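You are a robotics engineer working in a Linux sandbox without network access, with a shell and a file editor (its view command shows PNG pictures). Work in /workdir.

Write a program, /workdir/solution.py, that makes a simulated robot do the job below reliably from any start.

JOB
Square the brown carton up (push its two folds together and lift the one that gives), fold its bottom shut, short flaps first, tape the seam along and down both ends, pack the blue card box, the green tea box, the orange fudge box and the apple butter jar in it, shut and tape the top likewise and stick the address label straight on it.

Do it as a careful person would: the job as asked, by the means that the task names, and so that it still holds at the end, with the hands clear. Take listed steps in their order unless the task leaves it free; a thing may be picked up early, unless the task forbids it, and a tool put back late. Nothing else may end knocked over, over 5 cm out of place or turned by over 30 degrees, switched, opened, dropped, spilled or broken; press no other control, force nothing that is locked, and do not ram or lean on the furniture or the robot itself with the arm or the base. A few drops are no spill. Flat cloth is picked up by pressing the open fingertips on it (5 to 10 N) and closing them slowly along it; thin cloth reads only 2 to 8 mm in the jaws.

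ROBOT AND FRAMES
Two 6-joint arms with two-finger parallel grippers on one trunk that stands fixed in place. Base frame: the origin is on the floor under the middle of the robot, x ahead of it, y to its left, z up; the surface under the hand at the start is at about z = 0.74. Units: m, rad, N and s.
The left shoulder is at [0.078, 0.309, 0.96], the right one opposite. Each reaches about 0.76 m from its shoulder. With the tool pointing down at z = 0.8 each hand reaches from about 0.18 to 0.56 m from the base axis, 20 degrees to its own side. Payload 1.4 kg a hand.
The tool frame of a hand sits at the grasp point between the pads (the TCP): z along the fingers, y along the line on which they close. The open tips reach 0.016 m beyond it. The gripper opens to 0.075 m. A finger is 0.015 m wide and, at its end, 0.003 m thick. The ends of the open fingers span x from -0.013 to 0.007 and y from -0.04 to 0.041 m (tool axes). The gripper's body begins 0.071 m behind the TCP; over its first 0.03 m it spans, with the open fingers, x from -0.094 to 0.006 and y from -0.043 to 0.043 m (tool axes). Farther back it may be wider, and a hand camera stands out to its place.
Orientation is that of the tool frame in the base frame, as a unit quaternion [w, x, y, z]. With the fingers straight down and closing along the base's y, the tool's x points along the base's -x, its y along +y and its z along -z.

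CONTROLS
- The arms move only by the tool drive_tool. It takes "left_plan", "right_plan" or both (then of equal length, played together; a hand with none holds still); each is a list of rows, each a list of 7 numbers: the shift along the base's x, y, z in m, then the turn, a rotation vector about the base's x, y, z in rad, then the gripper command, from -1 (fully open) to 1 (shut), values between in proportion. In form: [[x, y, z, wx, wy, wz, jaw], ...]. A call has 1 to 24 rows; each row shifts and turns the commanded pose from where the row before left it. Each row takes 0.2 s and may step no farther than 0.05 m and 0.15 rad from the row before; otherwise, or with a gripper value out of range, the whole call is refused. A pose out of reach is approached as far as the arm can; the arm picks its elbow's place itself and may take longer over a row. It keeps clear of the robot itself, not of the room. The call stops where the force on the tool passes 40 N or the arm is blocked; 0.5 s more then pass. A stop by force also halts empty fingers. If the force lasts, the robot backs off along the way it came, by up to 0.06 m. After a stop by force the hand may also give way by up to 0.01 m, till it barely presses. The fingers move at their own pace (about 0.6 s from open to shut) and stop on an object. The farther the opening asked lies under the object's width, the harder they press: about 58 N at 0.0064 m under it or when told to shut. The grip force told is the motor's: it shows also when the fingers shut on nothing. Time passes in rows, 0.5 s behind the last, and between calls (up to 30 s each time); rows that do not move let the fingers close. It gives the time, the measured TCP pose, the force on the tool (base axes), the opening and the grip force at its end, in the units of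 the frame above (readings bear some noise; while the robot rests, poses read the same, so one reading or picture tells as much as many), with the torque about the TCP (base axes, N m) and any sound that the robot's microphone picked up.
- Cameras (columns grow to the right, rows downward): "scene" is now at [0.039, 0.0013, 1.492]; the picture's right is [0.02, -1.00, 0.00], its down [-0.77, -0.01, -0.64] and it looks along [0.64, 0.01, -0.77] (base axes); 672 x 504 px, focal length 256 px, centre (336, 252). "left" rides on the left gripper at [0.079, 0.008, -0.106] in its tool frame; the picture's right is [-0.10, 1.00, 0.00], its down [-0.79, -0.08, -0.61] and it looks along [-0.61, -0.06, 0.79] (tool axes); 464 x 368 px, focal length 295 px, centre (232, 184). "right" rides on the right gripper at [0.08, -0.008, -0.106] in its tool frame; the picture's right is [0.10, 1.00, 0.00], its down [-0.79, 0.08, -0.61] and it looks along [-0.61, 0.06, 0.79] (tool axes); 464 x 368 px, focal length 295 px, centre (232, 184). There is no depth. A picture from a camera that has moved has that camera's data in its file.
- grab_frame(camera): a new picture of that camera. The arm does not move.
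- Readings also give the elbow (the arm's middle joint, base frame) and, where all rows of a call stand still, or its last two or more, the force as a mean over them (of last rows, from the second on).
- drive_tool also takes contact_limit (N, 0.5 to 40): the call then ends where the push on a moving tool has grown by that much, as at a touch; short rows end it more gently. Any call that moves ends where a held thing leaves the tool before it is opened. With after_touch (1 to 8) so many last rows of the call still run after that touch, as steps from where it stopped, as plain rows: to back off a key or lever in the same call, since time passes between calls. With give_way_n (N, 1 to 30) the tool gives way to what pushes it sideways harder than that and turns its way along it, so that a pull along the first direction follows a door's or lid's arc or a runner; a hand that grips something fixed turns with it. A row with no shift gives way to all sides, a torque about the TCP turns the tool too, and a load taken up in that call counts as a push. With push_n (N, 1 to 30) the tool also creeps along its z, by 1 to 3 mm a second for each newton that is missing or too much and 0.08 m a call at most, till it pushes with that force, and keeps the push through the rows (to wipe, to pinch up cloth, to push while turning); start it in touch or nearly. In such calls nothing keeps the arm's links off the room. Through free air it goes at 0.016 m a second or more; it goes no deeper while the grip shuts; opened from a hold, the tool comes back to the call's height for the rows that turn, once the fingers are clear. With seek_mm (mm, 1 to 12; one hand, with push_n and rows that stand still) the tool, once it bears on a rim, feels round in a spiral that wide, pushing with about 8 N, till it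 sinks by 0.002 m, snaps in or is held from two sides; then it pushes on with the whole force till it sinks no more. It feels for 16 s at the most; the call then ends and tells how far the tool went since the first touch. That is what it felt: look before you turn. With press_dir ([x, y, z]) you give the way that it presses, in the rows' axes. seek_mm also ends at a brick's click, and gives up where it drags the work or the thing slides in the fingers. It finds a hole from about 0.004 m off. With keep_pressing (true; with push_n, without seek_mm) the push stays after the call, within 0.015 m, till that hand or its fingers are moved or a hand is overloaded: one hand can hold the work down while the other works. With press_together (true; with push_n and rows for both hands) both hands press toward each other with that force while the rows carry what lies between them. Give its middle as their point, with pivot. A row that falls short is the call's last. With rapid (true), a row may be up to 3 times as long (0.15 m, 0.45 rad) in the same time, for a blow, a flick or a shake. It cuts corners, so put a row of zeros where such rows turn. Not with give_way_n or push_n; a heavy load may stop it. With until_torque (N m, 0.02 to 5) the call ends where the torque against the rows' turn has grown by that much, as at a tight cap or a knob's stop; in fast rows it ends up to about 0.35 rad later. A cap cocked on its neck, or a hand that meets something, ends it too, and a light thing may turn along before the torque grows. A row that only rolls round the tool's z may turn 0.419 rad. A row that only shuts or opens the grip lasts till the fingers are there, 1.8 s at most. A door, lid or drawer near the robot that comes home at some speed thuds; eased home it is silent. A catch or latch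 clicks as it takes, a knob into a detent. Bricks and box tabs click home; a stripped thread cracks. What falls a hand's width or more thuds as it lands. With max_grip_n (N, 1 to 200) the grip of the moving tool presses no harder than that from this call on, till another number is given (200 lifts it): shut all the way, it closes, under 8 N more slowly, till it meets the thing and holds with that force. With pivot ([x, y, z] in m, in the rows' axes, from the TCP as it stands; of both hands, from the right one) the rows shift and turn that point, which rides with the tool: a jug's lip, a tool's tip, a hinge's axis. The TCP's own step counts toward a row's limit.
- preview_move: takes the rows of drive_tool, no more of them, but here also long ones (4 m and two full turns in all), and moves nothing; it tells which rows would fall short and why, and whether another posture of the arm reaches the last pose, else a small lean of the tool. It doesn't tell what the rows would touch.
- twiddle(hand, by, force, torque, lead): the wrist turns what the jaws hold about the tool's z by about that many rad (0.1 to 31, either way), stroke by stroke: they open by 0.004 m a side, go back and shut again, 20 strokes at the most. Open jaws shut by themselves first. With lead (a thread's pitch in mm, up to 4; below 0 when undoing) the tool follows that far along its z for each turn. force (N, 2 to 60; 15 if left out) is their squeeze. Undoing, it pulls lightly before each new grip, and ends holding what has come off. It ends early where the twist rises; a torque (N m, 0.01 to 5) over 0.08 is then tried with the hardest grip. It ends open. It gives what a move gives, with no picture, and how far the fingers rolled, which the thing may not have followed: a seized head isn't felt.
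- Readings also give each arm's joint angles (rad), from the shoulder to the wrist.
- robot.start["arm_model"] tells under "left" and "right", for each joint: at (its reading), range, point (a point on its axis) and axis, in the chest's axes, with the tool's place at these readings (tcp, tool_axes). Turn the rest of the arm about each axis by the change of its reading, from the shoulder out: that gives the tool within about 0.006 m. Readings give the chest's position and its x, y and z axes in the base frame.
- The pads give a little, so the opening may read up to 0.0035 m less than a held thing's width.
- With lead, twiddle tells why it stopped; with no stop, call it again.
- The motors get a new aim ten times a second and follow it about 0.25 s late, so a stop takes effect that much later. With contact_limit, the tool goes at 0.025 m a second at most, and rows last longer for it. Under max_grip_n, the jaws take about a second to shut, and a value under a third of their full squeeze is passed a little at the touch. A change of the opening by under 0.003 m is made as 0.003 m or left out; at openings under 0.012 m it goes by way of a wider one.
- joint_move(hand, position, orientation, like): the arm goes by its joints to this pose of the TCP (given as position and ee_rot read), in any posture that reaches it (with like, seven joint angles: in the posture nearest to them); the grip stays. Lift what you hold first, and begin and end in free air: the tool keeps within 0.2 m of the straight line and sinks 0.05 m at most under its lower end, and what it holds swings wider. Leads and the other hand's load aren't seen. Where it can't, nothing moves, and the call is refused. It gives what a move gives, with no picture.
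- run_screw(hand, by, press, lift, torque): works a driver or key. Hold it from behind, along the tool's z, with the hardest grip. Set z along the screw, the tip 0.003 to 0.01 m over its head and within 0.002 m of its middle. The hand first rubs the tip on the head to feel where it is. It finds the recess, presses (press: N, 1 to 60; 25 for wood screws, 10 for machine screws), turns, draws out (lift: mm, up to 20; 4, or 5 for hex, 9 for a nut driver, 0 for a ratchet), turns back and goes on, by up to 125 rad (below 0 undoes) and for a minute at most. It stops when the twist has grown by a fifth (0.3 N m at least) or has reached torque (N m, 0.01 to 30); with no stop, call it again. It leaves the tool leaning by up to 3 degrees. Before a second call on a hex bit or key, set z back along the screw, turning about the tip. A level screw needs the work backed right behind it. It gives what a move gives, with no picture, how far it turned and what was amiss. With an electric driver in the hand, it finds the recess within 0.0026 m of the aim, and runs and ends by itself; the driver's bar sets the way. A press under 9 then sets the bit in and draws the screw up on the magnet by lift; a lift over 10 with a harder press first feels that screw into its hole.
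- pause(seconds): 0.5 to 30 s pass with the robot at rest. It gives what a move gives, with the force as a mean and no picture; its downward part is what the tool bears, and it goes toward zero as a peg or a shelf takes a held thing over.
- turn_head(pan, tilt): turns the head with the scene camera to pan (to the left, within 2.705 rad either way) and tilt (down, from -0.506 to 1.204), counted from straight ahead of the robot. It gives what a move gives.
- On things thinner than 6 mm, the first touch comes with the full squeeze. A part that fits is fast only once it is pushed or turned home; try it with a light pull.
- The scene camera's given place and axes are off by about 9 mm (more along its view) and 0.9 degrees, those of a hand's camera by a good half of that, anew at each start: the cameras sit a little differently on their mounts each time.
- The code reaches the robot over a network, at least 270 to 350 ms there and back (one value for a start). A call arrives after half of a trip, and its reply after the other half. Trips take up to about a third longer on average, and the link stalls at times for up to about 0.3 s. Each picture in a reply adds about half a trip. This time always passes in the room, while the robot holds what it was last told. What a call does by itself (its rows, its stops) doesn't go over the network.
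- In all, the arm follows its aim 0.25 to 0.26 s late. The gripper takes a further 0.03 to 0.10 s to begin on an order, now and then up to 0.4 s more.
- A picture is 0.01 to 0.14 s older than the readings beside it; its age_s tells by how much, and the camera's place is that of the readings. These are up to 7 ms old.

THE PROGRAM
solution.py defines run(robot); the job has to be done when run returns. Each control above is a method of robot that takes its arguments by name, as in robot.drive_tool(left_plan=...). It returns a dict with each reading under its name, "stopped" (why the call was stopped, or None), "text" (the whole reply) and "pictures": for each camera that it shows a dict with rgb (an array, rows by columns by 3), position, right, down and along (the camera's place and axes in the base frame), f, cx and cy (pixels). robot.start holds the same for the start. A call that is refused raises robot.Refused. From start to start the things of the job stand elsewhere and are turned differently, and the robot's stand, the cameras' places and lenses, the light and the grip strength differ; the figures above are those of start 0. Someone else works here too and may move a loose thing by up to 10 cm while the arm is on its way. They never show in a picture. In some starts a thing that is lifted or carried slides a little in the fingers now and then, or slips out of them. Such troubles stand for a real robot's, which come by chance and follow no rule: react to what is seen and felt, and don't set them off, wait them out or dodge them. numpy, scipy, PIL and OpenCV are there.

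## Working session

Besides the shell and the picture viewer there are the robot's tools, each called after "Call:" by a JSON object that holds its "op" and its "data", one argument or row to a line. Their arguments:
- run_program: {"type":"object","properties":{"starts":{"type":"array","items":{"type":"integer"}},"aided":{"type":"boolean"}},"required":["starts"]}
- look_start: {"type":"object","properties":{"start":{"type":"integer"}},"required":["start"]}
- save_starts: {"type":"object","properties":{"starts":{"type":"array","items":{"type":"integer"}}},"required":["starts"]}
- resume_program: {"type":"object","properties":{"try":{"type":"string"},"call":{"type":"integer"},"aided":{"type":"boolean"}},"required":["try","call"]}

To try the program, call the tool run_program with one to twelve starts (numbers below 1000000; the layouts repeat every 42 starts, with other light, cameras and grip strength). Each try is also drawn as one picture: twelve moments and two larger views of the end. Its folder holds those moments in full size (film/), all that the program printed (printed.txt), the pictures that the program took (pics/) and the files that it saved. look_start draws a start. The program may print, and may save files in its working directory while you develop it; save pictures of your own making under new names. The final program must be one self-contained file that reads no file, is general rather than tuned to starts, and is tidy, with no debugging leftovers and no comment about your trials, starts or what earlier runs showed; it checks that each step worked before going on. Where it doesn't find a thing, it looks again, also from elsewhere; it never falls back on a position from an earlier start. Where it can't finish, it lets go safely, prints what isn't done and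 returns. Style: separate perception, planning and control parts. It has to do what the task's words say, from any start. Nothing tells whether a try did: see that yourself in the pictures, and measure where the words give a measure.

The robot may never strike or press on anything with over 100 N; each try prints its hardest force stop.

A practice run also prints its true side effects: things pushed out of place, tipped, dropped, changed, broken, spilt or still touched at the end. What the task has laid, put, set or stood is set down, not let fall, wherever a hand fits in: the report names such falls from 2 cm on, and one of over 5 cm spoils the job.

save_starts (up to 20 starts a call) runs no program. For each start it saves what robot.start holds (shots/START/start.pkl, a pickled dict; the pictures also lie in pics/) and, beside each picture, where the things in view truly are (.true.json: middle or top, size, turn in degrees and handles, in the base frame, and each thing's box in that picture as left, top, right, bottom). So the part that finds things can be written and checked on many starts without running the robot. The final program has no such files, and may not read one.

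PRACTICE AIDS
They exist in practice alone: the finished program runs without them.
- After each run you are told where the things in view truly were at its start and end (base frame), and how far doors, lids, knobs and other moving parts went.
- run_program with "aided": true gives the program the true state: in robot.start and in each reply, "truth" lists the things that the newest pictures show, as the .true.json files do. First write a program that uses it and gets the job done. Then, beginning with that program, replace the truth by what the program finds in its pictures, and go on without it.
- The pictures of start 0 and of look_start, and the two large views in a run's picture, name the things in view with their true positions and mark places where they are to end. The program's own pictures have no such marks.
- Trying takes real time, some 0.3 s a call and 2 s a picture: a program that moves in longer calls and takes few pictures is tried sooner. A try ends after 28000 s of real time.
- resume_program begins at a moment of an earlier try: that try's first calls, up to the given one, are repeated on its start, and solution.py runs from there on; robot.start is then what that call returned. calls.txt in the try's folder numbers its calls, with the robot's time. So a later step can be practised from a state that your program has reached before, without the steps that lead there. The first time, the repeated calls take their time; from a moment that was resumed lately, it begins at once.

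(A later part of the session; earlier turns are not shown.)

```bash
cd /workdir && sed -i 's/PARKED = V(-1.5, -0.2, 1.75, 0.9, np.pi \/ 2, 0)/PARKED = V(-1.5, -0.4, 1.95, 0.9, np.pi \/ 2, 0)/' src/20_robot.py
cat > src/50_planning.py <<'E'
# ======================================================================================
# Planning: paths, reach and clearance
# ======================================================================================

@dataclass
class Path:
    """Course of one spot of a hand, with the tool's axes, the opening and the push at each key.

    Arrays with one more leading axis hold variants of the same course.
    """
    arm: Arm
    points: np.ndarray
    turns: np.ndarray
    gaps: np.ndarray = 0.0
    pushes: np.ndarray = (0, 0, 0)
    spot: np.ndarray = tuple(TIP)
    held: np.ndarray = None             # balls, in the tool frame, round what the hand holds
    cost: float = 0.0

    def __post_init__(self):
        self.spot = np.asarray(self.spot, float)
        shape = np.broadcast_shapes((1,), np.shape(self.points)[:-1], np.shape(self.turns)[:-2],
                                    np.shape(self.gaps), np.shape(self.pushes)[:-1])
        for name, tail in (('points', (3,)), ('turns', (3, 3)), ('gaps', ()), ('pushes', (3,))):
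            setattr(self, name, np.broadcast_to(np.asarray(getattr(self, name), float), shape + tail))

    def __len__(self):
        return len(self.points)

    def __getitem__(self, keys):
        return replace(self, points=self.points[keys], turns=self.turns[keys],
                       gaps=self.gaps[keys], pushes=self.pushes[keys])

    def __add__(self, later):
        """This course and then a later one, both told by the later one's spot."""
        first = replace(self, points=self.tcp() + self.turns @ later.spot)
        return replace(later, **{name: np.concatenate([getattr(first, name), getattr(later, name)])
                                 for name in ('points', 'turns', 'gaps', 'pushes')})

    def tcp(self):
        return self.points - self.turns @ self.spot

    def shifted(self, shift, **changes):
        return replace(self, points=self.points + shift, **changes)

    def joints(self):
        return self.arm.solve(self.tcp(), self.turns)

    def aims(self):
        """Joint angles to command so that the soft joints give the pushes, and their margin."""
        joints, margin = self.joints()
        if self.pushes.any():
            joints = joints + turned(self.arm.jacobian(joints, self.spot), self.pushes) / Arm.STIFFNESS
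            margin = np.minimum(margin, np.minimum(joints - Arm.LOW, Arm.HIGH - joints).min(-1))
        return joints, margin

    def steps(self, step):
        """How many rows each leg between two keys needs."""
        return np.ceil(np.max([length(np.diff(self.points, axis=0)) / step,
                               length(turn_between(self.turns[:-1], self.turns[1:])) / min(0.13, 8 * step),
                               length(np.diff(self.pushes, axis=0)) / 2.5,
                               np.ones(len(self) - 1)], 0) - 1e-6).astype(int)

    def divided(self, counts):
        """The course after its first key, with each leg cut into so many equal parts."""
        leg = np.repeat(np.arange(len(counts)), counts)
        part = np.concatenate([np.arange(1, n + 1) / n for n in counts])[:, None]
        swing = turn_between(self.turns[leg], self.turns[leg + 1]) * part

        def between(values):
            return values[leg] + (values[leg + 1] - values[leg]) * part
        return replace(self, points=between(self.points), turns=turn_of(swing) @ self.turns[leg],
                       gaps=between(self.gaps[:, None])[:, 0], pushes=between(self.pushes))

    def swept(self):
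        """Balls (x, y, z, radius) that the arm fills along the course."""
        centres, radii = self.arm.balls(self.joints()[0], self.gaps.max(), self.held)
        return np.c_[centres.reshape(-1, 3), np.tile(radii, len(self))]


def choices(*values):
    """Every combination of the values given, as columns that broadcast against a path's keys."""
    return np.array(list(itertools.product(*values)), float).T[..., None]


@dataclass
class Room:
    """What an arm has to keep clear of. Finger ends and held things may meet the touched boxes."""
    boxes: list
    touched: list = ()
    balls: np.ndarray = None

    MARGIN = 0.03

    def touching(self, *boxes):
        return replace(self, touched=[*self.touched, *boxes])

    def beside(self, path):
        """The room with the other arm on the given path."""
        return replace(self, balls=path.swept())

    def clearance(self, arm, joints, gap=0.0, held=None):
        centres, radii = arm.balls(joints, gap, held)
        shy = np.ones(len(radii), bool)
        shy[:FINGER_BALLS] = shy[len(HAND):len(radii) - 10] = False
        least = np.full(centres.shape[:-2], 1.0)
        for boxes, some in (([PLATFORM, TRUNK, *self.boxes], slice(None)), (self.touched, shy)):
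            for box in boxes:
                least = np.minimum(least, (box.distance(centres[..., some, :]) - radii[some]).min(-1))
        if self.balls is not None:
            flat = centres.reshape(-1, 3)
            near = self.balls[((self.balls[:, :3] > flat.min(0) - 0.12)
                               & (self.balls[:, :3] < flat.max(0) + 0.12)).all(1)]
            apart = np.full(len(flat), 1.0)
            for radius in np.unique(near[:, 3]):
                tree = cKDTree(near[near[:, 3] == radius, :3])
                apart = np.minimum(apart, tree.query(flat, distance_upper_bound=0.15)[0] - radius)
            least = np.minimum(least, (apart.reshape(centres.shape[:-1]) - radii).min(-1) - 0.008)
        return least

    def best(self, variants, costs=0.0):
        """The variant of a path that is best in reach, clearance and its own cost."""
        if variants.points.ndim == 2:
            variants = variants[None]
        joints, margin = variants.joints()[0], variants.aims()[1].min(-1)
        costs = np.ravel(costs) + 4 * np.maximum(1 - margin / 0.25, 0) ** 2
        order = [i for i in np.argsort(costs) if margin[i] > 0.02]
        choice, lowest = None, np.inf
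        for some in (order[i:i + 40] for i in range(0, len(order), 40)):
            if costs[some[0]] >= lowest:
                break
            clear = self.clearance(variants.arm, joints[some], variants.gaps.max(), variants.held).min(-1)
            total = np.where(clear > 0, costs[some] + 6 * np.maximum(1 - clear / self.MARGIN, 0) ** 2, np.inf)
            if total.min() < lowest:
                choice, lowest = some[total.argmin()], total.min()
        if choice is None:
            raise Setback(f'the {variants.arm.name} hand has no {"room" if order else "reach"} for the move')
        return replace(variants[choice], cost=lowest)

    def route(self, arm, start, goal, gap, held):
        """Postures, ending with the goal, between which the arm can go straight in joint space."""
        weights = V(0.4, 0.4, 0.3, 0.22, 0.18, 0.12)
        ends = np.array([start, goal])
        at_ends = self.clearance(arm, ends, gap, held) - 0.002

        def apart(first, second):
            return length((first - second) * weights)

        def free(first, second):
            first, second = np.broadcast_arrays(np.atleast_2d(first), np.atleast_2d(second))
            parts = np.linspace(0, 1, int(apart(first, second).max() / 0.02) + 3)[:, None]
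            postures = first[:, None] + (second - first)[:, None] * parts
            wanted = np.minimum(self.MARGIN, (at_ends + 0.15 * apart(postures[..., None, :], ends)).min(-1))
            return (self.clearance(arm, postures, gap, held) >= wanted).all(-1)

        if free(start, goal)[0]:
            return [goal]
        random = np.random.default_rng(0)
        for spread in (0.25, 0.45, 0.7, 0.7):
            vias = start + (goal - start) * random.uniform(-0.2, 1.2, (160, 1)).clip(0, 1)
            vias = vias + spread * (random.normal(size=(160, 6)) - V(0, 0.6, 0.3, 0, 0, 0))
            vias = vias.clip(Arm.LOW + (0.1, 0.5, 0.5, 0.1, 0.4, 0.1), Arm.HIGH - (0.1, 0.1, 0.3, 0.1, 0.4, 0.1))
            vias = vias[(arm.solve(*arm.chain(vias)[:2])[1] > 0.05)
                        & (self.clearance(arm, vias, gap, held) > self.MARGIN)][:60]
            if not len(vias):
                continue
            first, last = vias[free(start, vias)], vias[free(goal, vias)]
            ways = apart(start, first)[:, None] + apart(first[:, None], last) + apart(last, goal)
            i, j = np.unravel_index(np.argsort(ways, None)[:60], ways.shape)
            for k in np.flatnonzero(free(first[i], last[j]))[:1] if len(i) else ():
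                return [first[i[k]], last[j[k]], goal]
        raise Setback(f'the {arm.name} arm finds no free way')


E
sed -i 's/^from scipy.spatial.transform import Rotation/from scipy.spatial import cKDTree\nfrom scipy.spatial.transform import Rotation/' src/10_geometry.py
cat > src/70_control.py <<'E'
# ======================================================================================
# Control
# ======================================================================================

class Driver:
    """Moves the arms along paths. A push is made by aiming beyond the place with the soft joints."""

    def __init__(self, robot):
        self.robot = robot
        self.reading = dict(robot.start)
        self.heard = []
        self.aim, self.key, self.bias, self.give = {}, {}, {}, {}
        self.load = dict.fromkeys(ARMS)         # weight and its centre in the tool frame
        for arm in ARMS:
            self.restart(arm, self.gap(arm))

    def joints(self, arm):
        return np.array(self.reading[f'{arm.name}_joint angles'])[[0, 1, 3, 4, 5, 6]]

    def pose(self, arm):
        w, x, y, z = self.reading[f'{arm.name}_ee_rot']
        return Frame(V(*self.reading[f'{arm.name}_position']), Rotation.from_quat([x, y, z, w]).as_matrix())

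    def gap(self, arm):
        return self.reading[f'{arm.name}_finger_gap']

    def where(self, arm, spot=TIP):
        return self.pose(arm).place(spot)

    def here(self, arm):
        """The hand's measured pose as a path of one key."""
        key, pose = self.key[arm], self.pose(arm)
        return replace(key, points=pose.place(key.spot), turns=pose.axes, pushes=NIL)

    def error(self, arm):
        """From where the hand's spot is to where it should be."""
        key = self.key[arm]
        return key.points[0] - self.where(arm, key.spot)

    def restart(self, arm, gap, held=None):
        pose = self.pose(arm)
        self.aim[arm] = pose
        self.key[arm] = Path(arm, pose.place(TIP), pose.axes, gap, held=held)
        self.bias[arm] = self.give[arm] = NIL

    def call(self, name, **arguments):
        try:
            reply = getattr(self.robot, name)(**arguments)
        except self.robot.Refused as refusal:
            raise Setback(f'{name} was refused: {refusal}') from None
        self.reading.update(reply)
        if reply.get('heard'):
            self.heard.append(reply['heard'])
        return reply

    def pause(self, seconds):
        self.call('pause', seconds=seconds)

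    def command(self, paths, **options):
        """Send the keys of the paths, which are close together, as rows."""
        courses = {}
        for path in paths:
            arm = path.arm
            joints = replace(path, pushes=path.pushes + self.bias[arm]).aims()[0]
            if self.load[arm]:
                weight, centre = self.load[arm]
                joints = joints + weight * arm.jacobian(path.joints()[0], centre)[..., 2] / Arm.STIFFNESS
            tcp, turns = arm.chain(joints.clip(Arm.LOW + (0.02, 0.02, 0.4, 0.02, 0.1, 0.02), Arm.HIGH - 0.02))[:2]
            courses[arm] = (Path(arm, self.aim[arm].origin, self.aim[arm].axes, path.gaps[0], spot=NIL)
                            + Path(arm, tcp, turns, path.gaps, spot=NIL))
        counts = np.max([course.steps(0.048) for course in courses.values()], 0)
        courses = {arm: course[:1] + course.divided(counts) for arm, course in courses.items()}
        for first in range(0, counts.sum(), 24):
            plans = {}
            for arm, course in courses.items():
                part = course[first:first + 25]
                plans[f'{arm.name}_plan'] = np.c_[np.diff(part.points, axis=0),
                                                  turn_between(part.turns[:-1], part.turns[1:]),
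                                                  np.clip(1 - 2 * part.gaps[1:] / OPEN, -1, 1)].tolist()
            reply = self.call('drive_tool', **plans, **options)
            for arm, course in courses.items():
                last = min(first + 24, len(course) - 1)
                self.aim[arm] = Frame(course.points[last], course.turns[last])
            if reply['stopped'] or 'out of reach' in reply['text']:
                for path in paths:
                    self.restart(path.arm, self.key[path.arm].gaps[0], path.held)
                raise Setback(reply['stopped'] or 'an arm fell short')
        for path in paths:
            self.key[path.arm] = path[-1:].shifted(-self.give[path.arm])

    def follow(self, *paths, step=0.02, every=200, steer=(), press=(), guard=None):
        """Go along the paths together, looking at the readings after every so many rows.

        Arms in steer are brought back to their paths. Arms in press are steered across their push
        and go along it as far as it takes to keep it up. A lag over guard ends the move.
        """
        courses = [self.key[path.arm] + path for path in paths]
        if any(course[1:].joints()[1].min() < -0.02 for course in courses):
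            raise Setback('the move is out of reach')
        counts = np.max([course.steps(step) for course in courses], 0)
        courses = [course.divided(counts) for course in courses]
        for first in range(0, counts.sum(), every):
            self.command([course[first:first + every].shifted(self.give[course.arm]) for course in courses])
            for path in paths:
                if guard and length(self.error(path.arm)) > guard:
                    raise Setback(f'the {path.arm.name} hand met something')
                if path.arm in steer or path.arm in press:
                    self.correct(path.arm, path.arm in press)

    def correct(self, arm, pressing=False):
        key, error = self.key[arm], self.error(arm)
        directions = np.eye(3)
        self.give[arm] = NIL
        if pressing and length(key.pushes[0]) > 1:
            normal, *across = np.linalg.svd(key.pushes)[2]
            directions = np.array(across)
            self.give[arm] = -normal * np.clip(error @ normal, -0.025, 0.025)
        jacobian = arm.jacobian(self.joints(arm), key.spot) @ directions.T
        softness = jacobian.T @ (jacobian / Arm.STIFFNESS[:, None])
        bias = self.bias[arm] + 0.6 * np.linalg.solve(softness, directions @ error) @ directions
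        self.bias[arm] = bias * min(1, (4 if pressing else 7) / max(length(bias), 1e-9))

    def settle(self, *arms, within=0.0015, tries=5):
        """Work off what friction leaves between free hands and their places."""
        for _ in range(tries):
            off = [arm for arm in arms if length(self.error(arm)) > within]
            if not off:
                break
            for arm in off:
                self.correct(arm)
            self.command([self.key[arm] for arm in off])

    def relax(self, *arms):
        """Stop pushing and stay where the hands are."""
        for arm in arms:
            self.bias[arm] = self.give[arm] = NIL
            self.key[arm] = replace(self.here(arm), pushes=self.key[arm].pushes)
        self.follow(*[self.here(arm) for arm in arms])

    def grip(self, arm, gap, force=200):
        """Move the fingers alone and tell the opening that they come to."""
        self.key[arm] = replace(self.key[arm], gaps=gap)
        jaw = float(np.clip(1 - 2 * gap / OPEN, -1, 1))
        self.call('drive_tool', **{f'{arm.name}_plan': [[0] * 6 + [jaw]]}, max_grip_n=force)
        return self.gap(arm)

    def travel(self, path, room):
        """Go through free air to the first key of a path."""
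        arm, goal = path.arm, replace(path[:1], pushes=NIL)
        room = room.beside(self.here(other(arm)))
        gap = max(goal.gaps[0], self.gap(arm)) if goal.held is None else self.gap(arm)
        postures = [self.joints(arm), *room.route(arm, self.joints(arm), goal.joints()[0][0], gap, goal.held)]
        stride = 0.11 if goal.held is None else 0.07
        joints = np.concatenate([[*np.linspace(a, b, int(np.abs(b - a).max() / stride) + 2)[1:], b]
                                 for a, b in zip(postures, postures[1:])])
        tcp, turns = arm.chain(joints)[:2]
        self.bias[arm] = self.give[arm] = NIL
        self.command([replace(goal, points=tcp + turns @ goal.spot, turns=turns)])
        pose, aim = self.pose(arm), self.aim[arm]
        off, skew = pose.origin - tcp[-1], turn_between(turns[-1], pose.axes)
        if goal.held is None and length(off) < 0.04:
            share = 0.9 if length(off) > 0.008 or length(skew) > 0.06 else 0.3
            self.aim[arm] = Frame(aim.origin + share * off, turn_of(share * skew) @ aim.axes)


E
cat > build.py <<'E'
"""build.py [dev_file [RUN STEP]] : solution.py = src parts (+ dev hook, + checkpoint of an earlier run)"""
import sys,glob,base64,pickle
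code=''.join(open(f).read() for f in sorted(glob.glob('/workdir/src/[0-9]*.py')))
open('/workdir/core.py','w').write(code)
if len(sys.argv)>1:
    code+='\n\n'+open('/workdir/src/hook.py').read()+open(sys.argv[1]).read()
    if len(sys.argv)>2:
        d=sorted(glob.glob('/workdir/runs/%s_*'%sys.argv[2]))[-1]; C=pickle.load(open(d+'/checks.pkl','rb'))
        n,blob=C[sys.argv[3]]; code+='\nCHECK=(%r,%d,%r)\n'%(sys.argv[3],n,base64.b64encode(blob).decode()); print('resume',d.split('/')[-1],'call',n)
open('/workdir/solution.py','w').write(code); compile(code,'s','exec')
E
cat > src/hook.py <<'E'
import pickle,base64,zlib,time
np.set_printoptions(precision=3,suppress=True,linewidth=200)
CHECK=None
class Dev:
    def __init__(s,robot):
        s.robot=robot; s.start=robot.start; s.Refused=robot.Refused; s.n=CHECK[1] if CHECK else 0; s.log=[]; s.calls=[]; s.last=dict(robot.start); s.truth={}; s.note=''
    def __getattr__(s,name):
        def f(**k):
            r=getattr(s.robot,name)(**k); s.n+=1; s.last.update(r)
            for t in r.get('truth') or []: s.truth[t['name']]=t
            s.calls.append((s.n,name,{a:b for a,b in r.items() if a not in('pictures','truth','text')}))
            if name=='grab_frame':
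                d={a:b for a,b in s.last.items() if a not in('pictures','arm_model','text')}; p=dict(r['pictures'][k['camera']])
                p['rgb']=cv2.imencode('.png',p['rgb'])[1]; d.update(pic=p,camera=k['camera'],n=s.n,note=s.note); s.log.append(d)
            return r
        return f
    def save(s):
        pickle.dump(s.log,open('log.pkl','wb')); pickle.dump(s.calls,open('calls.pkl','wb'))
E
cat > e_survey.py <<'E'
def run(robot):
    robot=Dev(robot); d=Driver(robot)
    room=Room([BASE.box((.1,-1,0),(1.2,1,.83)),BASE.box((.56,-.6,0),(1.2,.1,1.02))])
    def park(a): d.travel(Path(a,*a.chain(Arm.PARKED)[:2],spot=NIL),room)
    try:
        for a in ARMS: park(a)
        d.call('turn_head',pan=0,tilt=1.05); d.call('grab_frame',camera='scene')
        E=[]
        for (xl,yl,zl),(xr,yr,zr),tilt,lean,roll in (((.30,.18,.87),(.30,-.36,.87),50,20,90),((.47,.2,.87),(.46,-.34,.87),45,35,90),((.40,0,.87),(.32,-.12,.87),50,20,90),((.32,.06,.95),(.44,-.12,.95),60,30,90),((.40,.15,.87),(.40,-.2,.87),45,20,0)):
            for a,p in((LEFT,V(xl,yl,zl)),(RIGHT,V(xr,yr,zr))):
                t,l=choices(tilt+V(0,-10,10,-20),lean+V(0,-10,10,20))
                path=room.beside(d.here(other(a))).best(Path(a,p,Ry(-l)@Rx(-a.side*t)@Rz(-a.side*roll)@DOWN),(abs(t-tilt)+abs(l-lean))/30)
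                d.travel(path,room); E.append(d.error(a)*1000)
            d.call('grab_frame',camera='scene')
        print(np.round(np.mean(E,0),1),np.round(np.std(E,0),1),d.reading['time'])
    except Setback as e: print(e)
    robot.save()
E
python build.py e_survey.py
cat > mock.py <<'E'
"""mock.py START: run solution.py against a kinematic stand-in"""
import sys,pickle,runpy,os,time,numpy as np
from scipy.spatial.transform import Rotation as Rot
G=runpy.run_path('/workdir/solution.py'); os.chdir('/tmp')
class Mock:
    class Refused(Exception): pass
    def __init__(s,n):
        s.start=pickle.load(open(f'/workdir/shots/{n}/start.pkl','rb')); s.t=0; s.n=0
        s.c={a:a.chain(np.array(s.start[a.name+'_joint angles'])[[0,1,3,4,5,6]])[:2] for a in G['ARMS']}; s.g={a:.075 for a in s.c}
    def rep(s):
        r={'stopped':None,'text':'','time':s.t,'pictures':s.start['pictures']}; s.n+=1
        for a,(p,R) in s.c.items():
            q,m=a.solve(p,R); x,y,z,w=Rot.from_matrix(R).as_quat(); h=a.name
            r.update({h+'_position':p,h+'_ee_rot':[w,x,y,z],h+'_joint angles':np.insert(q,2,0),h+'_finger_gap':s.g[a]})
        return r
    def drive_tool(s,left_plan=None,right_plan=None,**k):
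        for a,pl in zip(G['ARMS'],(left_plan,right_plan)):
            for row in pl or []:
                assert np.linalg.norm(row[:3])<=.05 and np.linalg.norm(row[3:6])<=.15,row
                p,R=s.c[a]; s.c[a]=p+row[:3],Rot.from_rotvec(row[3:6]).as_matrix()@R; s.g[a]=.0375*(1-row[6])
                if a.solve(*s.c[a])[1]<-.01: print('IK',a.name,a.solve(*s.c[a]))
        s.t+=.2*len(left_plan or right_plan)+.9; return s.rep()
    def __getattr__(s,n): return lambda **k:s.rep()
if __name__=='__main__':
    for n in sys.argv[1:]:
        t=time.time(); m=Mock(n); G['run'](m); print(m.n,'calls',round(time.time()-t,1),'s')
E
python mock.py 0 3 6 17
```

```text
the right hand has no reach for the move
6 calls 0.1 s
the right hand has no reach for the move
6 calls 0.0 s
the right hand has no reach for the move
6 calls 0.1 s
the right hand has no reach for the move
6 calls 0.1 s
```

```bash
cd /workdir && python - <<'E'
s=open('e_survey.py').read()
s=s.replace("t,l=choices(tilt+V(0,-10,10,-20),lean+V(0,-10,10,20))","t,l,r=choices(tilt+V(0,-10,10,-20),lean+V(0,-10,10,20),roll+V(0,-20,-40,-60,20))").replace("Rz(-a.side*roll)@DOWN),(abs(t-tilt)+abs(l-lean))/30)","Rz(-a.side*r)@DOWN),(abs(t-tilt)+abs(l-lean)+abs(r-roll)/2)/30)")
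open('e_survey.py','w').write(s)
E
python build.py e_survey.py; python mock.py 0 3 6 17 21 36
```

```text
[-0.1  0.1 -0.1] [0.1 0.  0.1] 52.30000000000001
22 calls 0.2 s
[ 0.1 -0.1 -0. ] [0.1 0.1 0.2] 52.50000000000001
22 calls 0.2 s
[ 0.  -0.1 -0. ] [0.1 0.1 0. ] 52.10000000000001
22 calls 0.2 s
[ 0.  -0.1  0. ] [0.1 0.1 0. ] 52.30000000000001
22 calls 0.2 s
[-0.1  0.1  0.1] [0.1 0.  0.1] 51.900000000000006
22 calls 0.2 s
[-0.2  0.  -0.1] [0.1 0.  0.1] 52.70000000000001
22 calls 0.2 s
```

Call:
{"op": "run_program", "data": {
  "starts": [6,7,10,12,17,21,22,27,29,32,36,41],
  "aided": true
}}

```text
start 6: the program ran to its end; ended at 56 s after 22 calls; force stops 0; side effects: none; picture: runs/054_start6/film.png
truly, at the start (base frame, m): brown carton middle [0.42, -0.267, 0.742], turned -98.0 degrees; blue card box middle [0.307, -0.066, 0.75], turned 102.0 degrees; brown carton inside top [0.376, -0.261, 0.823], turned -98.0 degrees; green tea box middle [0.253, 0.177, 0.759], turned 96.0 degrees; orange fudge box middle [0.351, 0.217, 0.755], turned 136.0 degrees; apple butter jar middle [0.337, 0.037, 0.764], turned -178.0 degrees; address label middle [0.466, 0.014, 0.815], turned -90.0 degrees; brown carton left bottom flap middle [0.338, -0.226, 0.748], turned to 0.0 degrees (shut 90.0, open 0.0); brown carton front bottom flap middle [0.33, -0.255, 0.742], turned to 0.0 degrees (shut 90.0, open 0.0); brown carton back bottom flap middle [0.308, -0.414, 0.751], turned to 0.0 degrees (shut 90.0, open 0.0); brown carton left wall middle [0.424, -0.238, 0.748], turned to 2.0 degrees (shut 90.0, open 0.0); label feeder middle [0.492, 0.014, 0.777], turned -90.0 degrees; brown carton back wall middle [0.399, -0.426, 0.751], turned to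 178.0 degrees (shut 90.0, open 0.0); brown carton left top flap middle [0.511, -0.249, 0.748], turned to 0.0 degrees (shut 90.0, open 0.0); brown carton front top flap middle [0.511, -0.28, 0.742], turned to 0.0 degrees (shut 90.0, open 0.0); brown carton back top flap middle [0.489, -0.438, 0.751], turned to 0.0 degrees (shut 90.0, open 0.0)
truly, at the end (base frame, m): brown carton middle [0.42, -0.267, 0.742], turned -98.0 degrees; blue card box middle [0.307, -0.066, 0.75], turned 102.0 degrees; brown carton inside top [0.376, -0.261, 0.823], turned -98.0 degrees; green tea box middle [0.253, 0.177, 0.759], turned 96.0 degrees; orange fudge box middle [0.351, 0.217, 0.755], turned 136.0 degrees; apple butter jar middle [0.337, 0.037, 0.764], turned -178.0 degrees; address label middle [0.466, 0.014, 0.815], turned -90.0 degrees; brown carton left wall middle [0.424, -0.238, 0.748], turned to 2.0 degrees (shut 90.0, open 0.0); brown carton left bottom flap middle [0.338, -0.226, 0.748], turned to 0.0 degrees (shut 90.0, open 0.0); brown carton front bottom flap middle [0.33, -0.255, 0.742], turned to 0.0 degrees (shut 90.0, open 0.0); brown carton left top flap middle [0.511, -0.249, 0.748], turned to 0.0 degrees (shut 90.0, open 0.0); label feeder middle [0.492, 0.014, 0.777], turned -90.0 degrees; brown carton back wall middle [0.399, -0.426, 0.751], turned to 178.0 degrees (shut 90.0, open 0.0); brown carton back bottom flap middle [0.308, -0.414, 0.751], turned to 0.0 degrees (shut 90.0, open 0.0); brown carton back top flap middle [0.489, -0.438, 0.751], turned to 0.0 degrees (shut 90.0, open 0.0); leaflet middle [0.715, -0.264, 0.873], turned -100.0 degrees
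truly, parts that move: brown carton left bottom flap turns from 90 (shut) to 0 (open) degrees: 0 at the start, 0 to 0 on the way, 0 at the end; brown carton front bottom flap turns from 90 (shut) to 0 (open) degrees: 0 at the start, 0 to 0 on the way, 0 at the end; brown carton back bottom flap turns from 90 (shut) to 0 (open) degrees: 0 at the start, 0 to 0 on the way, 0 at the end; brown carton left wall turns from 90 (shut) to 0 (open) degrees: 2 at the start, 2 to 2 on the way, 2 at the end; brown carton back wall turns from 90 (shut) to 0 (open) degrees: 178 at the start, 178 to 178 on the way, 178 at the end; brown carton left top flap turns from 90 (shut) to 0 (open) degrees: 0 at the start, 0 to 0 on the way, 0 at the end; brown carton front top flap turns from 90 (shut) to 0 (open) degrees: 0 at the start, 0 to 0 on the way, 0 at the end; brown carton back top flap turns from 90 (shut) to 0 (open) degrees: 0 at the start, 0 to 0 on the way, 0 at the end
[ 0.7 -0.1 -0. ] [2.1 1.3 1.4] 55.7

start 7: the program ran to its end; ended at 55 s after 22 calls; force stops 0; side effects: none; picture: runs/054_start7/film.png
truly, at the start (base frame, m): brown carton middle [0.326, -0.112, 0.742], turned -71.0 degrees; blue card box middle [0.367, 0.098, 0.75], turned 35.0 degrees; brown carton inside top [0.284, -0.126, 0.823], turned -71.0 degrees; green tea box middle [0.297, 0.271, 0.759], turned -112.0 degrees; orange fudge box middle [0.534, 0.233, 0.755], turned -102.0 degrees; apple butter jar middle [0.48, 0.069, 0.764], turned 149.0 degrees; address label middle [0.618, 0.142, 0.815], turned -89.0 degrees; brown carton left wall middle [0.316, -0.083, 0.748], turned to 2.0 degrees (shut 90.0, open 0.0); brown carton left bottom flap middle [0.234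, -0.112, 0.748], turned to 0.0 degrees (shut 90.0, open 0.0); brown carton left top flap middle [0.399, -0.055, 0.748], turned to 0.0 degrees (shut 90.0, open 0.0); brown carton front bottom flap middle [0.24, -0.142, 0.742], turned to 0.0 degrees (shut 90.0, open 0.0); brown carton front top flap middle [0.412, -0.082, 0.742], turned to 0.0 degrees (shut 90.0, open 0.0); brown carton back wall middle [0.378, -0.263, 0.751], turned to 178.0 degrees (shut 90.0, open 0.0); brown carton back bottom flap middle [0.292, -0.293, 0.751], turned to 0.0 degrees (shut 90.0, open 0.0); brown carton back top flap middle [0.465, -0.233, 0.751], turned to 0.0 degrees (shut 90.0, open 0.0); label feeder middle [0.644, 0.143, 0.777], turned -89.0 degrees
truly, at the end (base frame, m): brown carton middle [0.326, -0.112, 0.742], turned -71.0 degrees; blue card box middle [0.367, 0.098, 0.75], turned 35.0 degrees; brown carton inside top [0.284, -0.126, 0.823], turned -71.0 degrees; green tea box middle [0.297, 0.271, 0.759], turned -112.0 degrees; orange fudge box middle [0.534, 0.233, 0.755], turned -102.0 degrees; apple butter jar middle [0.48, 0.069, 0.764], turned 149.0 degrees; address label middle [0.618, 0.142, 0.815], turned -89.0 degrees; brown carton back wall middle [0.378, -0.263, 0.751], turned to 178.0 degrees (shut 90.0, open 0.0); brown carton back top flap middle [0.465, -0.233, 0.751], turned to 0.0 degrees (shut 90.0, open 0.0); brown carton back bottom flap middle [0.292, -0.293, 0.751], turned to 0.0 degrees (shut 90.0, open 0.0); brown carton front top flap middle [0.412, -0.082, 0.742], turned to 0.0 degrees (shut 90.0, open 0.0); brown carton left wall middle [0.316, -0.083, 0.748], turned to 2.0 degrees (shut 90.0, open 0.0); brown carton left top flap middle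 [0.399, -0.055, 0.748], turned to 0.0 degrees (shut 90.0, open 0.0); brown carton front bottom flap middle [0.24, -0.142, 0.742], turned to 0.0 degrees (shut 90.0, open 0.0); brown carton left bottom flap middle [0.234, -0.112, 0.748], turned to 0.0 degrees (shut 90.0, open 0.0); label feeder middle [0.644, 0.143, 0.777], turned -89.0 degrees
truly, parts that move: brown carton left wall turns from 90 (shut) to 0 (open) degrees: 2 at the start, 2 to 2 on the way, 2 at the end; brown carton left bottom flap turns from 90 (shut) to 0 (open) degrees: 0 at the start, 0 to 0 on the way, 0 at the end; brown carton left top flap turns from 90 (shut) to 0 (open) degrees: 0 at the start, 0 to 0 on the way, 0 at the end; brown carton front bottom flap turns from 90 (shut) to 0 (open) degrees: 0 at the start, 0 to 0 on the way, 0 at the end; brown carton front top flap turns from 90 (shut) to 0 (open) degrees: 0 at the start, 0 to 0 on the way, 0 at the end; brown carton back wall turns from 90 (shut) to 0 (open) degrees: 178 at the start, 178 to 178 on the way, 178 at the end; brown carton back bottom flap turns from 90 (shut) to 0 (open) degrees: 0 at the start, 0 to 0 on the way, 0 at the end; brown carton back top flap turns from 90 (shut) to 0 (open) degrees: 0 at the start, 0 to 0 on the way, 0 at the end
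[ 0.2 -0.   0.1] [1.3 1.3 1.3] 54.8

start 10: the program ran to its end; ended at 57 s after 22 calls; force stops 0; side effects: none; picture: runs/054_start10/film.png
truly, at the start (base frame, m): blue card box middle [0.393, -0.058, 0.75], turned -15.0 degrees; brown carton inside top [0.425, -0.27, 0.823], turned -90.0 degrees; green tea box middle [0.342, 0.068, 0.759], turned -33.0 degrees; orange fudge box middle [0.475, 0.112, 0.755], turned -42.0 degrees; apple butter jar middle [0.502, -0.048, 0.764], turned -80.0 degrees; address label middle [0.615, -0.01, 0.815], turned -90.0 degrees; brown carton left bottom flap middle [0.383, -0.24, 0.748], turned to 0.0 degrees (shut 90.0, open 0.0); brown carton front bottom flap middle [0.379, -0.27, 0.742], turned to 0.0 degrees (shut 90.0, open 0.0); brown carton left wall middle [0.47, -0.24, 0.748], turned to 2.0 degrees (shut 90.0, open 0.0); brown carton back bottom flap middle [0.379, -0.43, 0.751], turned to 0.0 degrees (shut 90.0, open 0.0); brown carton back wall middle [0.47, -0.43, 0.751], turned to 178.0 degrees (shut 90.0, open 0.0); brown carton left top flap middle [0.557, -0.24, 0.748], turned to 0.0 degrees (shut 90.0, open 0.0); brown carton front top flap middle [0.561, -0.27, 0.742], turned to 0.0 degrees (shut 90.0, open 0.0); brown carton back top flap middle [0.561, -0.43, 0.751], turned to 0.0 degrees (shut 90.0, open 0.0)
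truly, at the end (base frame, m): blue card box middle [0.393, -0.058, 0.75], turned -15.0 degrees; brown carton inside top [0.425, -0.27, 0.823], turned -90.0 degrees; green tea box middle [0.342, 0.068, 0.759], turned -33.0 degrees; orange fudge box middle [0.475, 0.112, 0.755], turned -42.0 degrees; apple butter jar middle [0.502, -0.048, 0.764], turned -80.0 degrees; address label middle [0.615, -0.01, 0.815], turned -90.0 degrees; brown carton left bottom flap middle [0.383, -0.24, 0.748], turned to 0.0 degrees (shut 90.0, open 0.0); brown carton front bottom flap middle [0.379, -0.27, 0.742], turned to 0.0 degrees (shut 90.0, open 0.0); brown carton left wall middle [0.47, -0.24, 0.748], turned to 2.0 degrees (shut 90.0, open 0.0); brown carton left top flap middle [0.557, -0.24, 0.748], turned to 0.0 degrees (shut 90.0, open 0.0); brown carton back bottom flap middle [0.379, -0.43, 0.751], turned to 0.0 degrees (shut 90.0, open 0.0); brown carton back wall middle [0.47, -0.43, 0.751], turned to 178.0 degrees (shut 90.0, open 0.0); brown carton back top flap middle [0.561, -0.43, 0.751], turned to 0.0 degrees (shut 90.0, open 0.0); label feeder middle [0.641, -0.01, 0.777], turned -90.0 degrees; leaflet middle [0.809, -0.37, 0.873], turned -90.0 degrees
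truly, parts that move: brown carton left bottom flap turns from 90 (shut) to 0 (open) degrees: 0 at the start, 0 to 0 on the way, 0 at the end; brown carton front bottom flap turns from 90 (shut) to 0 (open) degrees: 0 at the start, 0 to 0 on the way, 0 at the end; brown carton left wall turns from 90 (shut) to 0 (open) degrees: 2 at the start, 2 to 2 on the way, 2 at the end; brown carton back bottom flap turns from 90 (shut) to 0 (open) degrees: 0 at the start, 0 to 0 on the way, 0 at the end; brown carton back wall turns from 90 (shut) to 0 (open) degrees: 178 at the start, 178 to 178 on the way, 178 at the end; brown carton left top flap turns from 90 (shut) to 0 (open) degrees: 0 at the start, 0 to 0 on the way, 0 at the end; brown carton front top flap turns from 90 (shut) to 0 (open) degrees: 0 at the start, 0 to 0 on the way, 0 at the end; brown carton back top flap turns from 90 (shut) to 0 (open) degrees: 0 at the start, 0 to 0 on the way, 0 at the end
[-0.  -0.1  0.2] [1.  1.1 0.6] 56.1

start 12: the program ran to its end; ended at 56 s after 22 calls; force stops 0; side effects: none; picture: runs/054_start12/film.png
truly, at the start (base frame, m): blue card box middle [0.51, -0.11, 0.75], turned 143.0 degrees; brown carton inside top [0.437, -0.287, 0.823], turned -120.0 degrees; green tea box middle [0.405, 0.084, 0.759], turned 163.0 degrees; orange fudge box middle [0.585, 0.198, 0.755], turned 98.0 degrees; apple butter jar middle [0.568, 0.01, 0.764], turned 30.0 degrees; address label middle [0.66, 0.06, 0.815], turned -86.0 degrees; brown carton left bottom flap middle [0.415, -0.239, 0.748], turned to 0.0 degrees (shut 90.0, open 0.0); brown carton front bottom flap middle [0.397, -0.263, 0.742], turned to 0.0 degrees (shut 90.0, open 0.0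); brown carton left wall middle [0.491, -0.283, 0.748], turned to 2.0 degrees (shut 90.0, open 0.0); brown carton back bottom flap middle [0.317, -0.402, 0.751], turned to 0.0 degrees (shut 90.0, open 0.0); brown carton back wall middle [0.396, -0.448, 0.751], turned to 178.0 degrees (shut 90.0, open 0.0); brown carton left top flap middle [0.566, -0.327, 0.748], turned to 0.0 degrees (shut 90.0, open 0.0); brown carton front top flap middle [0.555, -0.355, 0.742], turned to 0.0 degrees (shut 90.0, open 0.0); brown carton back top flap middle [0.475, -0.493, 0.751], turned to 0.0 degrees (shut 90.0, open 0.0); leaflet middle [0.749, -0.343, 0.873], turned -101.0 degrees
truly, at the end (base frame, m): blue card box middle [0.51, -0.11, 0.75], turned 143.0 degrees; green tea box middle [0.405, 0.084, 0.759], turned 163.0 degrees; orange fudge box middle [0.585, 0.198, 0.755], turned 98.0 degrees; apple butter jar middle [0.568, 0.01, 0.764], turned 30.0 degrees; address label middle [0.66, 0.06, 0.815], turned -86.0 degrees; brown carton left bottom flap middle [0.415, -0.239, 0.748], turned to 0.0 degrees (shut 90.0, open 0.0); brown carton front bottom flap middle [0.397, -0.263, 0.742], turned to 0.0 degrees (shut 90.0, open 0.0); brown carton left wall middle [0.491, -0.283, 0.748], turned to 2.0 degrees (shut 90.0, open 0.0); brown carton back bottom flap middle [0.317, -0.402, 0.751], turned to 0.0 degrees (shut 90.0, open 0.0); brown carton left top flap middle [0.566, -0.327, 0.748], turned to 0.0 degrees (shut 90.0, open 0.0); brown carton back wall middle [0.396, -0.448, 0.751], turned to 178.0 degrees (shut 90.0, open 0.0); brown carton back top flap middle [0.475, -0.493, 0.751], turned to 0.0 degrees (shut 90.0, open 0.0); label feeder middle [0.686, 0.062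, 0.777], turned -86.0 degrees; leaflet middle [0.749, -0.343, 0.873], turned -101.0 degrees
truly, parts that move: brown carton left bottom flap turns from 90 (shut) to 0 (open) degrees: 0 at the start, 0 to 0 on the way, 0 at the end; brown carton front bottom flap turns from 90 (shut) to 0 (open) degrees: 0 at the start, 0 to 0 on the way, 0 at the end; brown carton left wall turns from 90 (shut) to 0 (open) degrees: 2 at the start, 2 to 2 on the way, 2 at the end; brown carton back bottom flap turns from 90 (shut) to 0 (open) degrees: 0 at the start, 0 to 0 on the way, 0 at the end; brown carton back wall turns from 90 (shut) to 0 (open) degrees: 178 at the start, 178 to 178 on the way, 178 at the end; brown carton left top flap turns from 90 (shut) to 0 (open) degrees: 0 at the start, 0 to 0 on the way, 0 at the end; brown carton front top flap turns from 90 (shut) to 0 (open) degrees: 0 at the start, 0 to 0 on the way, 0 at the end; brown carton back top flap turns from 90 (shut) to 0 (open) degrees: 0 at the start, 0 to 0 on the way, 0 at the end
[ 0.6 -0.  -0.1] [1.2 1.  1. ] 55.5

start 17: the program ran to its end; ended at 56 s after 22 calls; force stops 0; side effects: none; picture: runs/054_start17/film.png
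truly, at the start (base frame, m): brown carton middle [0.307, -0.047, 0.742], turned -78.0 degrees; blue card box middle [0.371, 0.151, 0.75], turned -139.0 degrees; brown carton inside top [0.264, -0.057, 0.823], turned -78.0 degrees; green tea box middle [0.259, 0.286, 0.759], turned 43.0 degrees; orange fudge box middle [0.418, 0.27, 0.755], turned 51.0 degrees; apple butter jar middle [0.521, 0.251, 0.764], turned 12.0 degrees; address label middle [0.485, 0.134, 0.815], turned -100.0 degrees; brown carton left wall middle [0.301, -0.018, 0.748], turned to 2.0 degrees (shut 90.0, open 0.0); brown carton left bottom flap middle [0.216, -0.036, 0.748], turned to 0.0 degrees (shut 90.0, open 0.0); brown carton front bottom flap middle [0.218, -0.066, 0.742], turned to 0.0 degrees (shut 90.0, open 0.0); brown carton left top flap middle [0.387, 0.0, 0.748], turned to 0.0 degrees (shut 90.0, open 0.0); brown carton front top flap middle [0.397, -0.028, 0.742], turned to 0.0 degrees (shut 90.0, open 0.0); brown carton back wall middle [0.34, -0.204, 0.751], turned to 178.0 degrees (shut 90.0, open 0.0); brown carton back bottom flap middle [0.251, -0.223, 0.751], turned to 0.0 degrees (shut 90.0, open 0.0); label feeder middle [0.51, 0.13, 0.777], turned -100.0 degrees; brown carton back top flap middle [0.43, -0.185, 0.751], turned to 0.0 degrees (shut 90.0, open 0.0)
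truly, at the end (base frame, m): brown carton middle [0.307, -0.047, 0.742], turned -78.0 degrees; blue card box middle [0.371, 0.151, 0.75], turned -139.0 degrees; brown carton inside top [0.264, -0.057, 0.823], turned -78.0 degrees; green tea box middle [0.259, 0.286, 0.759], turned 43.0 degrees; orange fudge box middle [0.418, 0.27, 0.755], turned 51.0 degrees; apple butter jar middle [0.521, 0.251, 0.764], turned 12.0 degrees; address label middle [0.485, 0.134, 0.815], turned -100.0 degrees; brown carton back top flap middle [0.43, -0.185, 0.751], turned to 0.0 degrees (shut 90.0, open 0.0); brown carton back wall middle [0.34, -0.204, 0.751], turned to 178.0 degrees (shut 90.0, open 0.0); label feeder middle [0.51, 0.13, 0.777], turned -100.0 degrees; brown carton back bottom flap middle [0.251, -0.223, 0.751], turned to 0.0 degrees (shut 90.0, open 0.0); brown carton left top flap middle [0.387, 0.0, 0.748], turned to 0.0 degrees (shut 90.0, open 0.0); brown carton front top flap middle [0.397, -0.028, 0.742], turned to 0.0 degrees (shut 90.0, open 0.0); leaflet middle [0.628, -0.233, 0.873], turned -95.0 degrees; brown carton left wall middle [0.301, -0.018, 0.748], turned to 2.0 degrees (shut 90.0, open 0.0); brown carton front bottom flap middle [0.218, -0.066, 0.742], turned to 0.0 degrees (shut 90.0, open 0.0)
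truly, parts that move: brown carton left wall turns from 90 (shut) to 0 (open) degrees: 2 at the start, 2 to 2 on the way, 2 at the end; brown carton left bottom flap turns from 90 (shut) to 0 (open) degrees: 0 at the start, 0 to 0 on the way, 0 at the end; brown carton front bottom flap turns from 90 (shut) to 0 (open) degrees: 0 at the start, 0 to 0 on the way, 0 at the end; brown carton left top flap turns from 90 (shut) to 0 (open) degrees: 0 at the start, 0 to 0 on the way, 0 at the end; brown carton front top flap turns from 90 (shut) to 0 (open) degrees: 0 at the start, 0 to 0 on the way, 0 at the end; brown carton back wall turns from 90 (shut) to 0 (open) degrees: 178 at the start, 178 to 178 on the way, 178 at the end; brown carton back bottom flap turns from 90 (shut) to 0 (open) degrees: 0 at the start, 0 to 0 on the way, 0 at the end; brown carton back top flap turns from 90 (shut) to 0 (open) degrees: 0 at the start, 0 to 0 on the way, 0 at the end
[0.  0.2 0.1] [1.6 0.9 1.1] 54.9

start 21: the program ran to its end; ended at 58 s after 22 calls; force stops 0; side effects: none; picture: runs/054_start21/film.png
truly, at the start (base frame, m): blue card box middle [0.222, -0.047, 0.75], turned -12.0 degrees; brown carton inside top [0.361, -0.119, 0.823], turned -107.0 degrees; green tea box middle [0.381, 0.194, 0.759], turned 10.0 degrees; orange fudge box middle [0.394, 0.31, 0.755], turned -46.0 degrees; apple butter jar middle [0.42, 0.087, 0.764], turned -20.0 degrees; address label middle [0.528, 0.133, 0.815], turned -86.0 degrees; brown carton left wall middle [0.412, -0.103, 0.748], turned to 2.0 degrees (shut 90.0, open 0.0); brown carton front bottom flap middle [0.316, -0.105, 0.742], turned to 0.0 degrees (shut 90.0, open 0.0); brown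 carton back wall middle [0.358, -0.285, 0.751], turned to 178.0 degrees (shut 90.0, open 0.0); brown carton left bottom flap middle [0.329, -0.078, 0.748], turned to 0.0 degrees (shut 90.0, open 0.0); brown carton back bottom flap middle [0.27, -0.258, 0.751], turned to 0.0 degrees (shut 90.0, open 0.0); brown carton front top flap middle [0.491, -0.158, 0.742], turned to 0.0 degrees (shut 90.0, open 0.0); brown carton left top flap middle [0.496, -0.128, 0.748], turned to 0.0 degrees (shut 90.0, open 0.0); brown carton back top flap middle [0.445, -0.311, 0.751], turned to 0.0 degrees (shut 90.0, open 0.0); leaflet middle [0.706, -0.19, 0.873], turned -91.0 degrees; red tape gun middle [0.381, -0.504, 0.769], turned -10.0 degrees
truly, at the end (base frame, m): blue card box middle [0.222, -0.047, 0.75], turned -12.0 degrees; brown carton inside top [0.361, -0.119, 0.823], turned -107.0 degrees; green tea box middle [0.381, 0.194, 0.759], turned 10.0 degrees; orange fudge box middle [0.394, 0.31, 0.755], turned -46.0 degrees; apple butter jar middle [0.42, 0.087, 0.764], turned -20.0 degrees; address label middle [0.528, 0.133, 0.815], turned -86.0 degrees; brown carton back wall middle [0.358, -0.285, 0.751], turned to 178.0 degrees (shut 90.0, open 0.0); brown carton back top flap middle [0.445, -0.311, 0.751], turned to 0.0 degrees (shut 90.0, open 0.0); brown carton left wall middle [0.412, -0.103, 0.748], turned to 2.0 degrees (shut 90.0, open 0.0); brown carton front top flap middle [0.491, -0.158, 0.742], turned to 0.0 degrees (shut 90.0, open 0.0); label feeder middle [0.554, 0.135, 0.777], turned -86.0 degrees; brown carton left top flap middle [0.496, -0.128, 0.748], turned to 0.0 degrees (shut 90.0, open 0.0); brown carton back bottom flap middle [0.27, -0.258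, 0.751], turned to 0.0 degrees (shut 90.0, open 0.0); brown carton front bottom flap middle [0.316, -0.105, 0.742], turned to 0.0 degrees (shut 90.0, open 0.0); brown carton left bottom flap middle [0.329, -0.078, 0.748], turned to 0.0 degrees (shut 90.0, open 0.0); leaflet middle [0.706, -0.19, 0.873], turned -91.0 degrees
truly, parts that move: brown carton left wall turns from 90 (shut) to 0 (open) degrees: 2 at the start, 2 to 2 on the way, 2 at the end; brown carton front bottom flap turns from 90 (shut) to 0 (open) degrees: 0 at the start, 0 to 0 on the way, 0 at the end; brown carton back wall turns from 90 (shut) to 0 (open) degrees: 178 at the start, 178 to 178 on the way, 178 at the end; brown carton left bottom flap turns from 90 (shut) to 0 (open) degrees: 0 at the start, 0 to 0 on the way, 0 at the end; brown carton back bottom flap turns from 90 (shut) to 0 (open) degrees: 0 at the start, 0 to 0 on the way, 0 at the end; brown carton front top flap turns from 90 (shut) to 0 (open) degrees: 0 at the start, 0 to 0 on the way, 0 at the end; brown carton left top flap turns from 90 (shut) to 0 (open) degrees: 0 at the start, 0 to 0 on the way, 0 at the end; brown carton back top flap turns from 90 (shut) to 0 (open) degrees: 0 at the start, 0 to 0 on the way, 0 at the end
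[ 0.1 -0.2  0.1] [1.2 1.1 1. ] 57.0

start 22: the program ran to its end; ended at 57 s after 22 calls; force stops 0; side effects: none; picture: runs/054_start22/film.png
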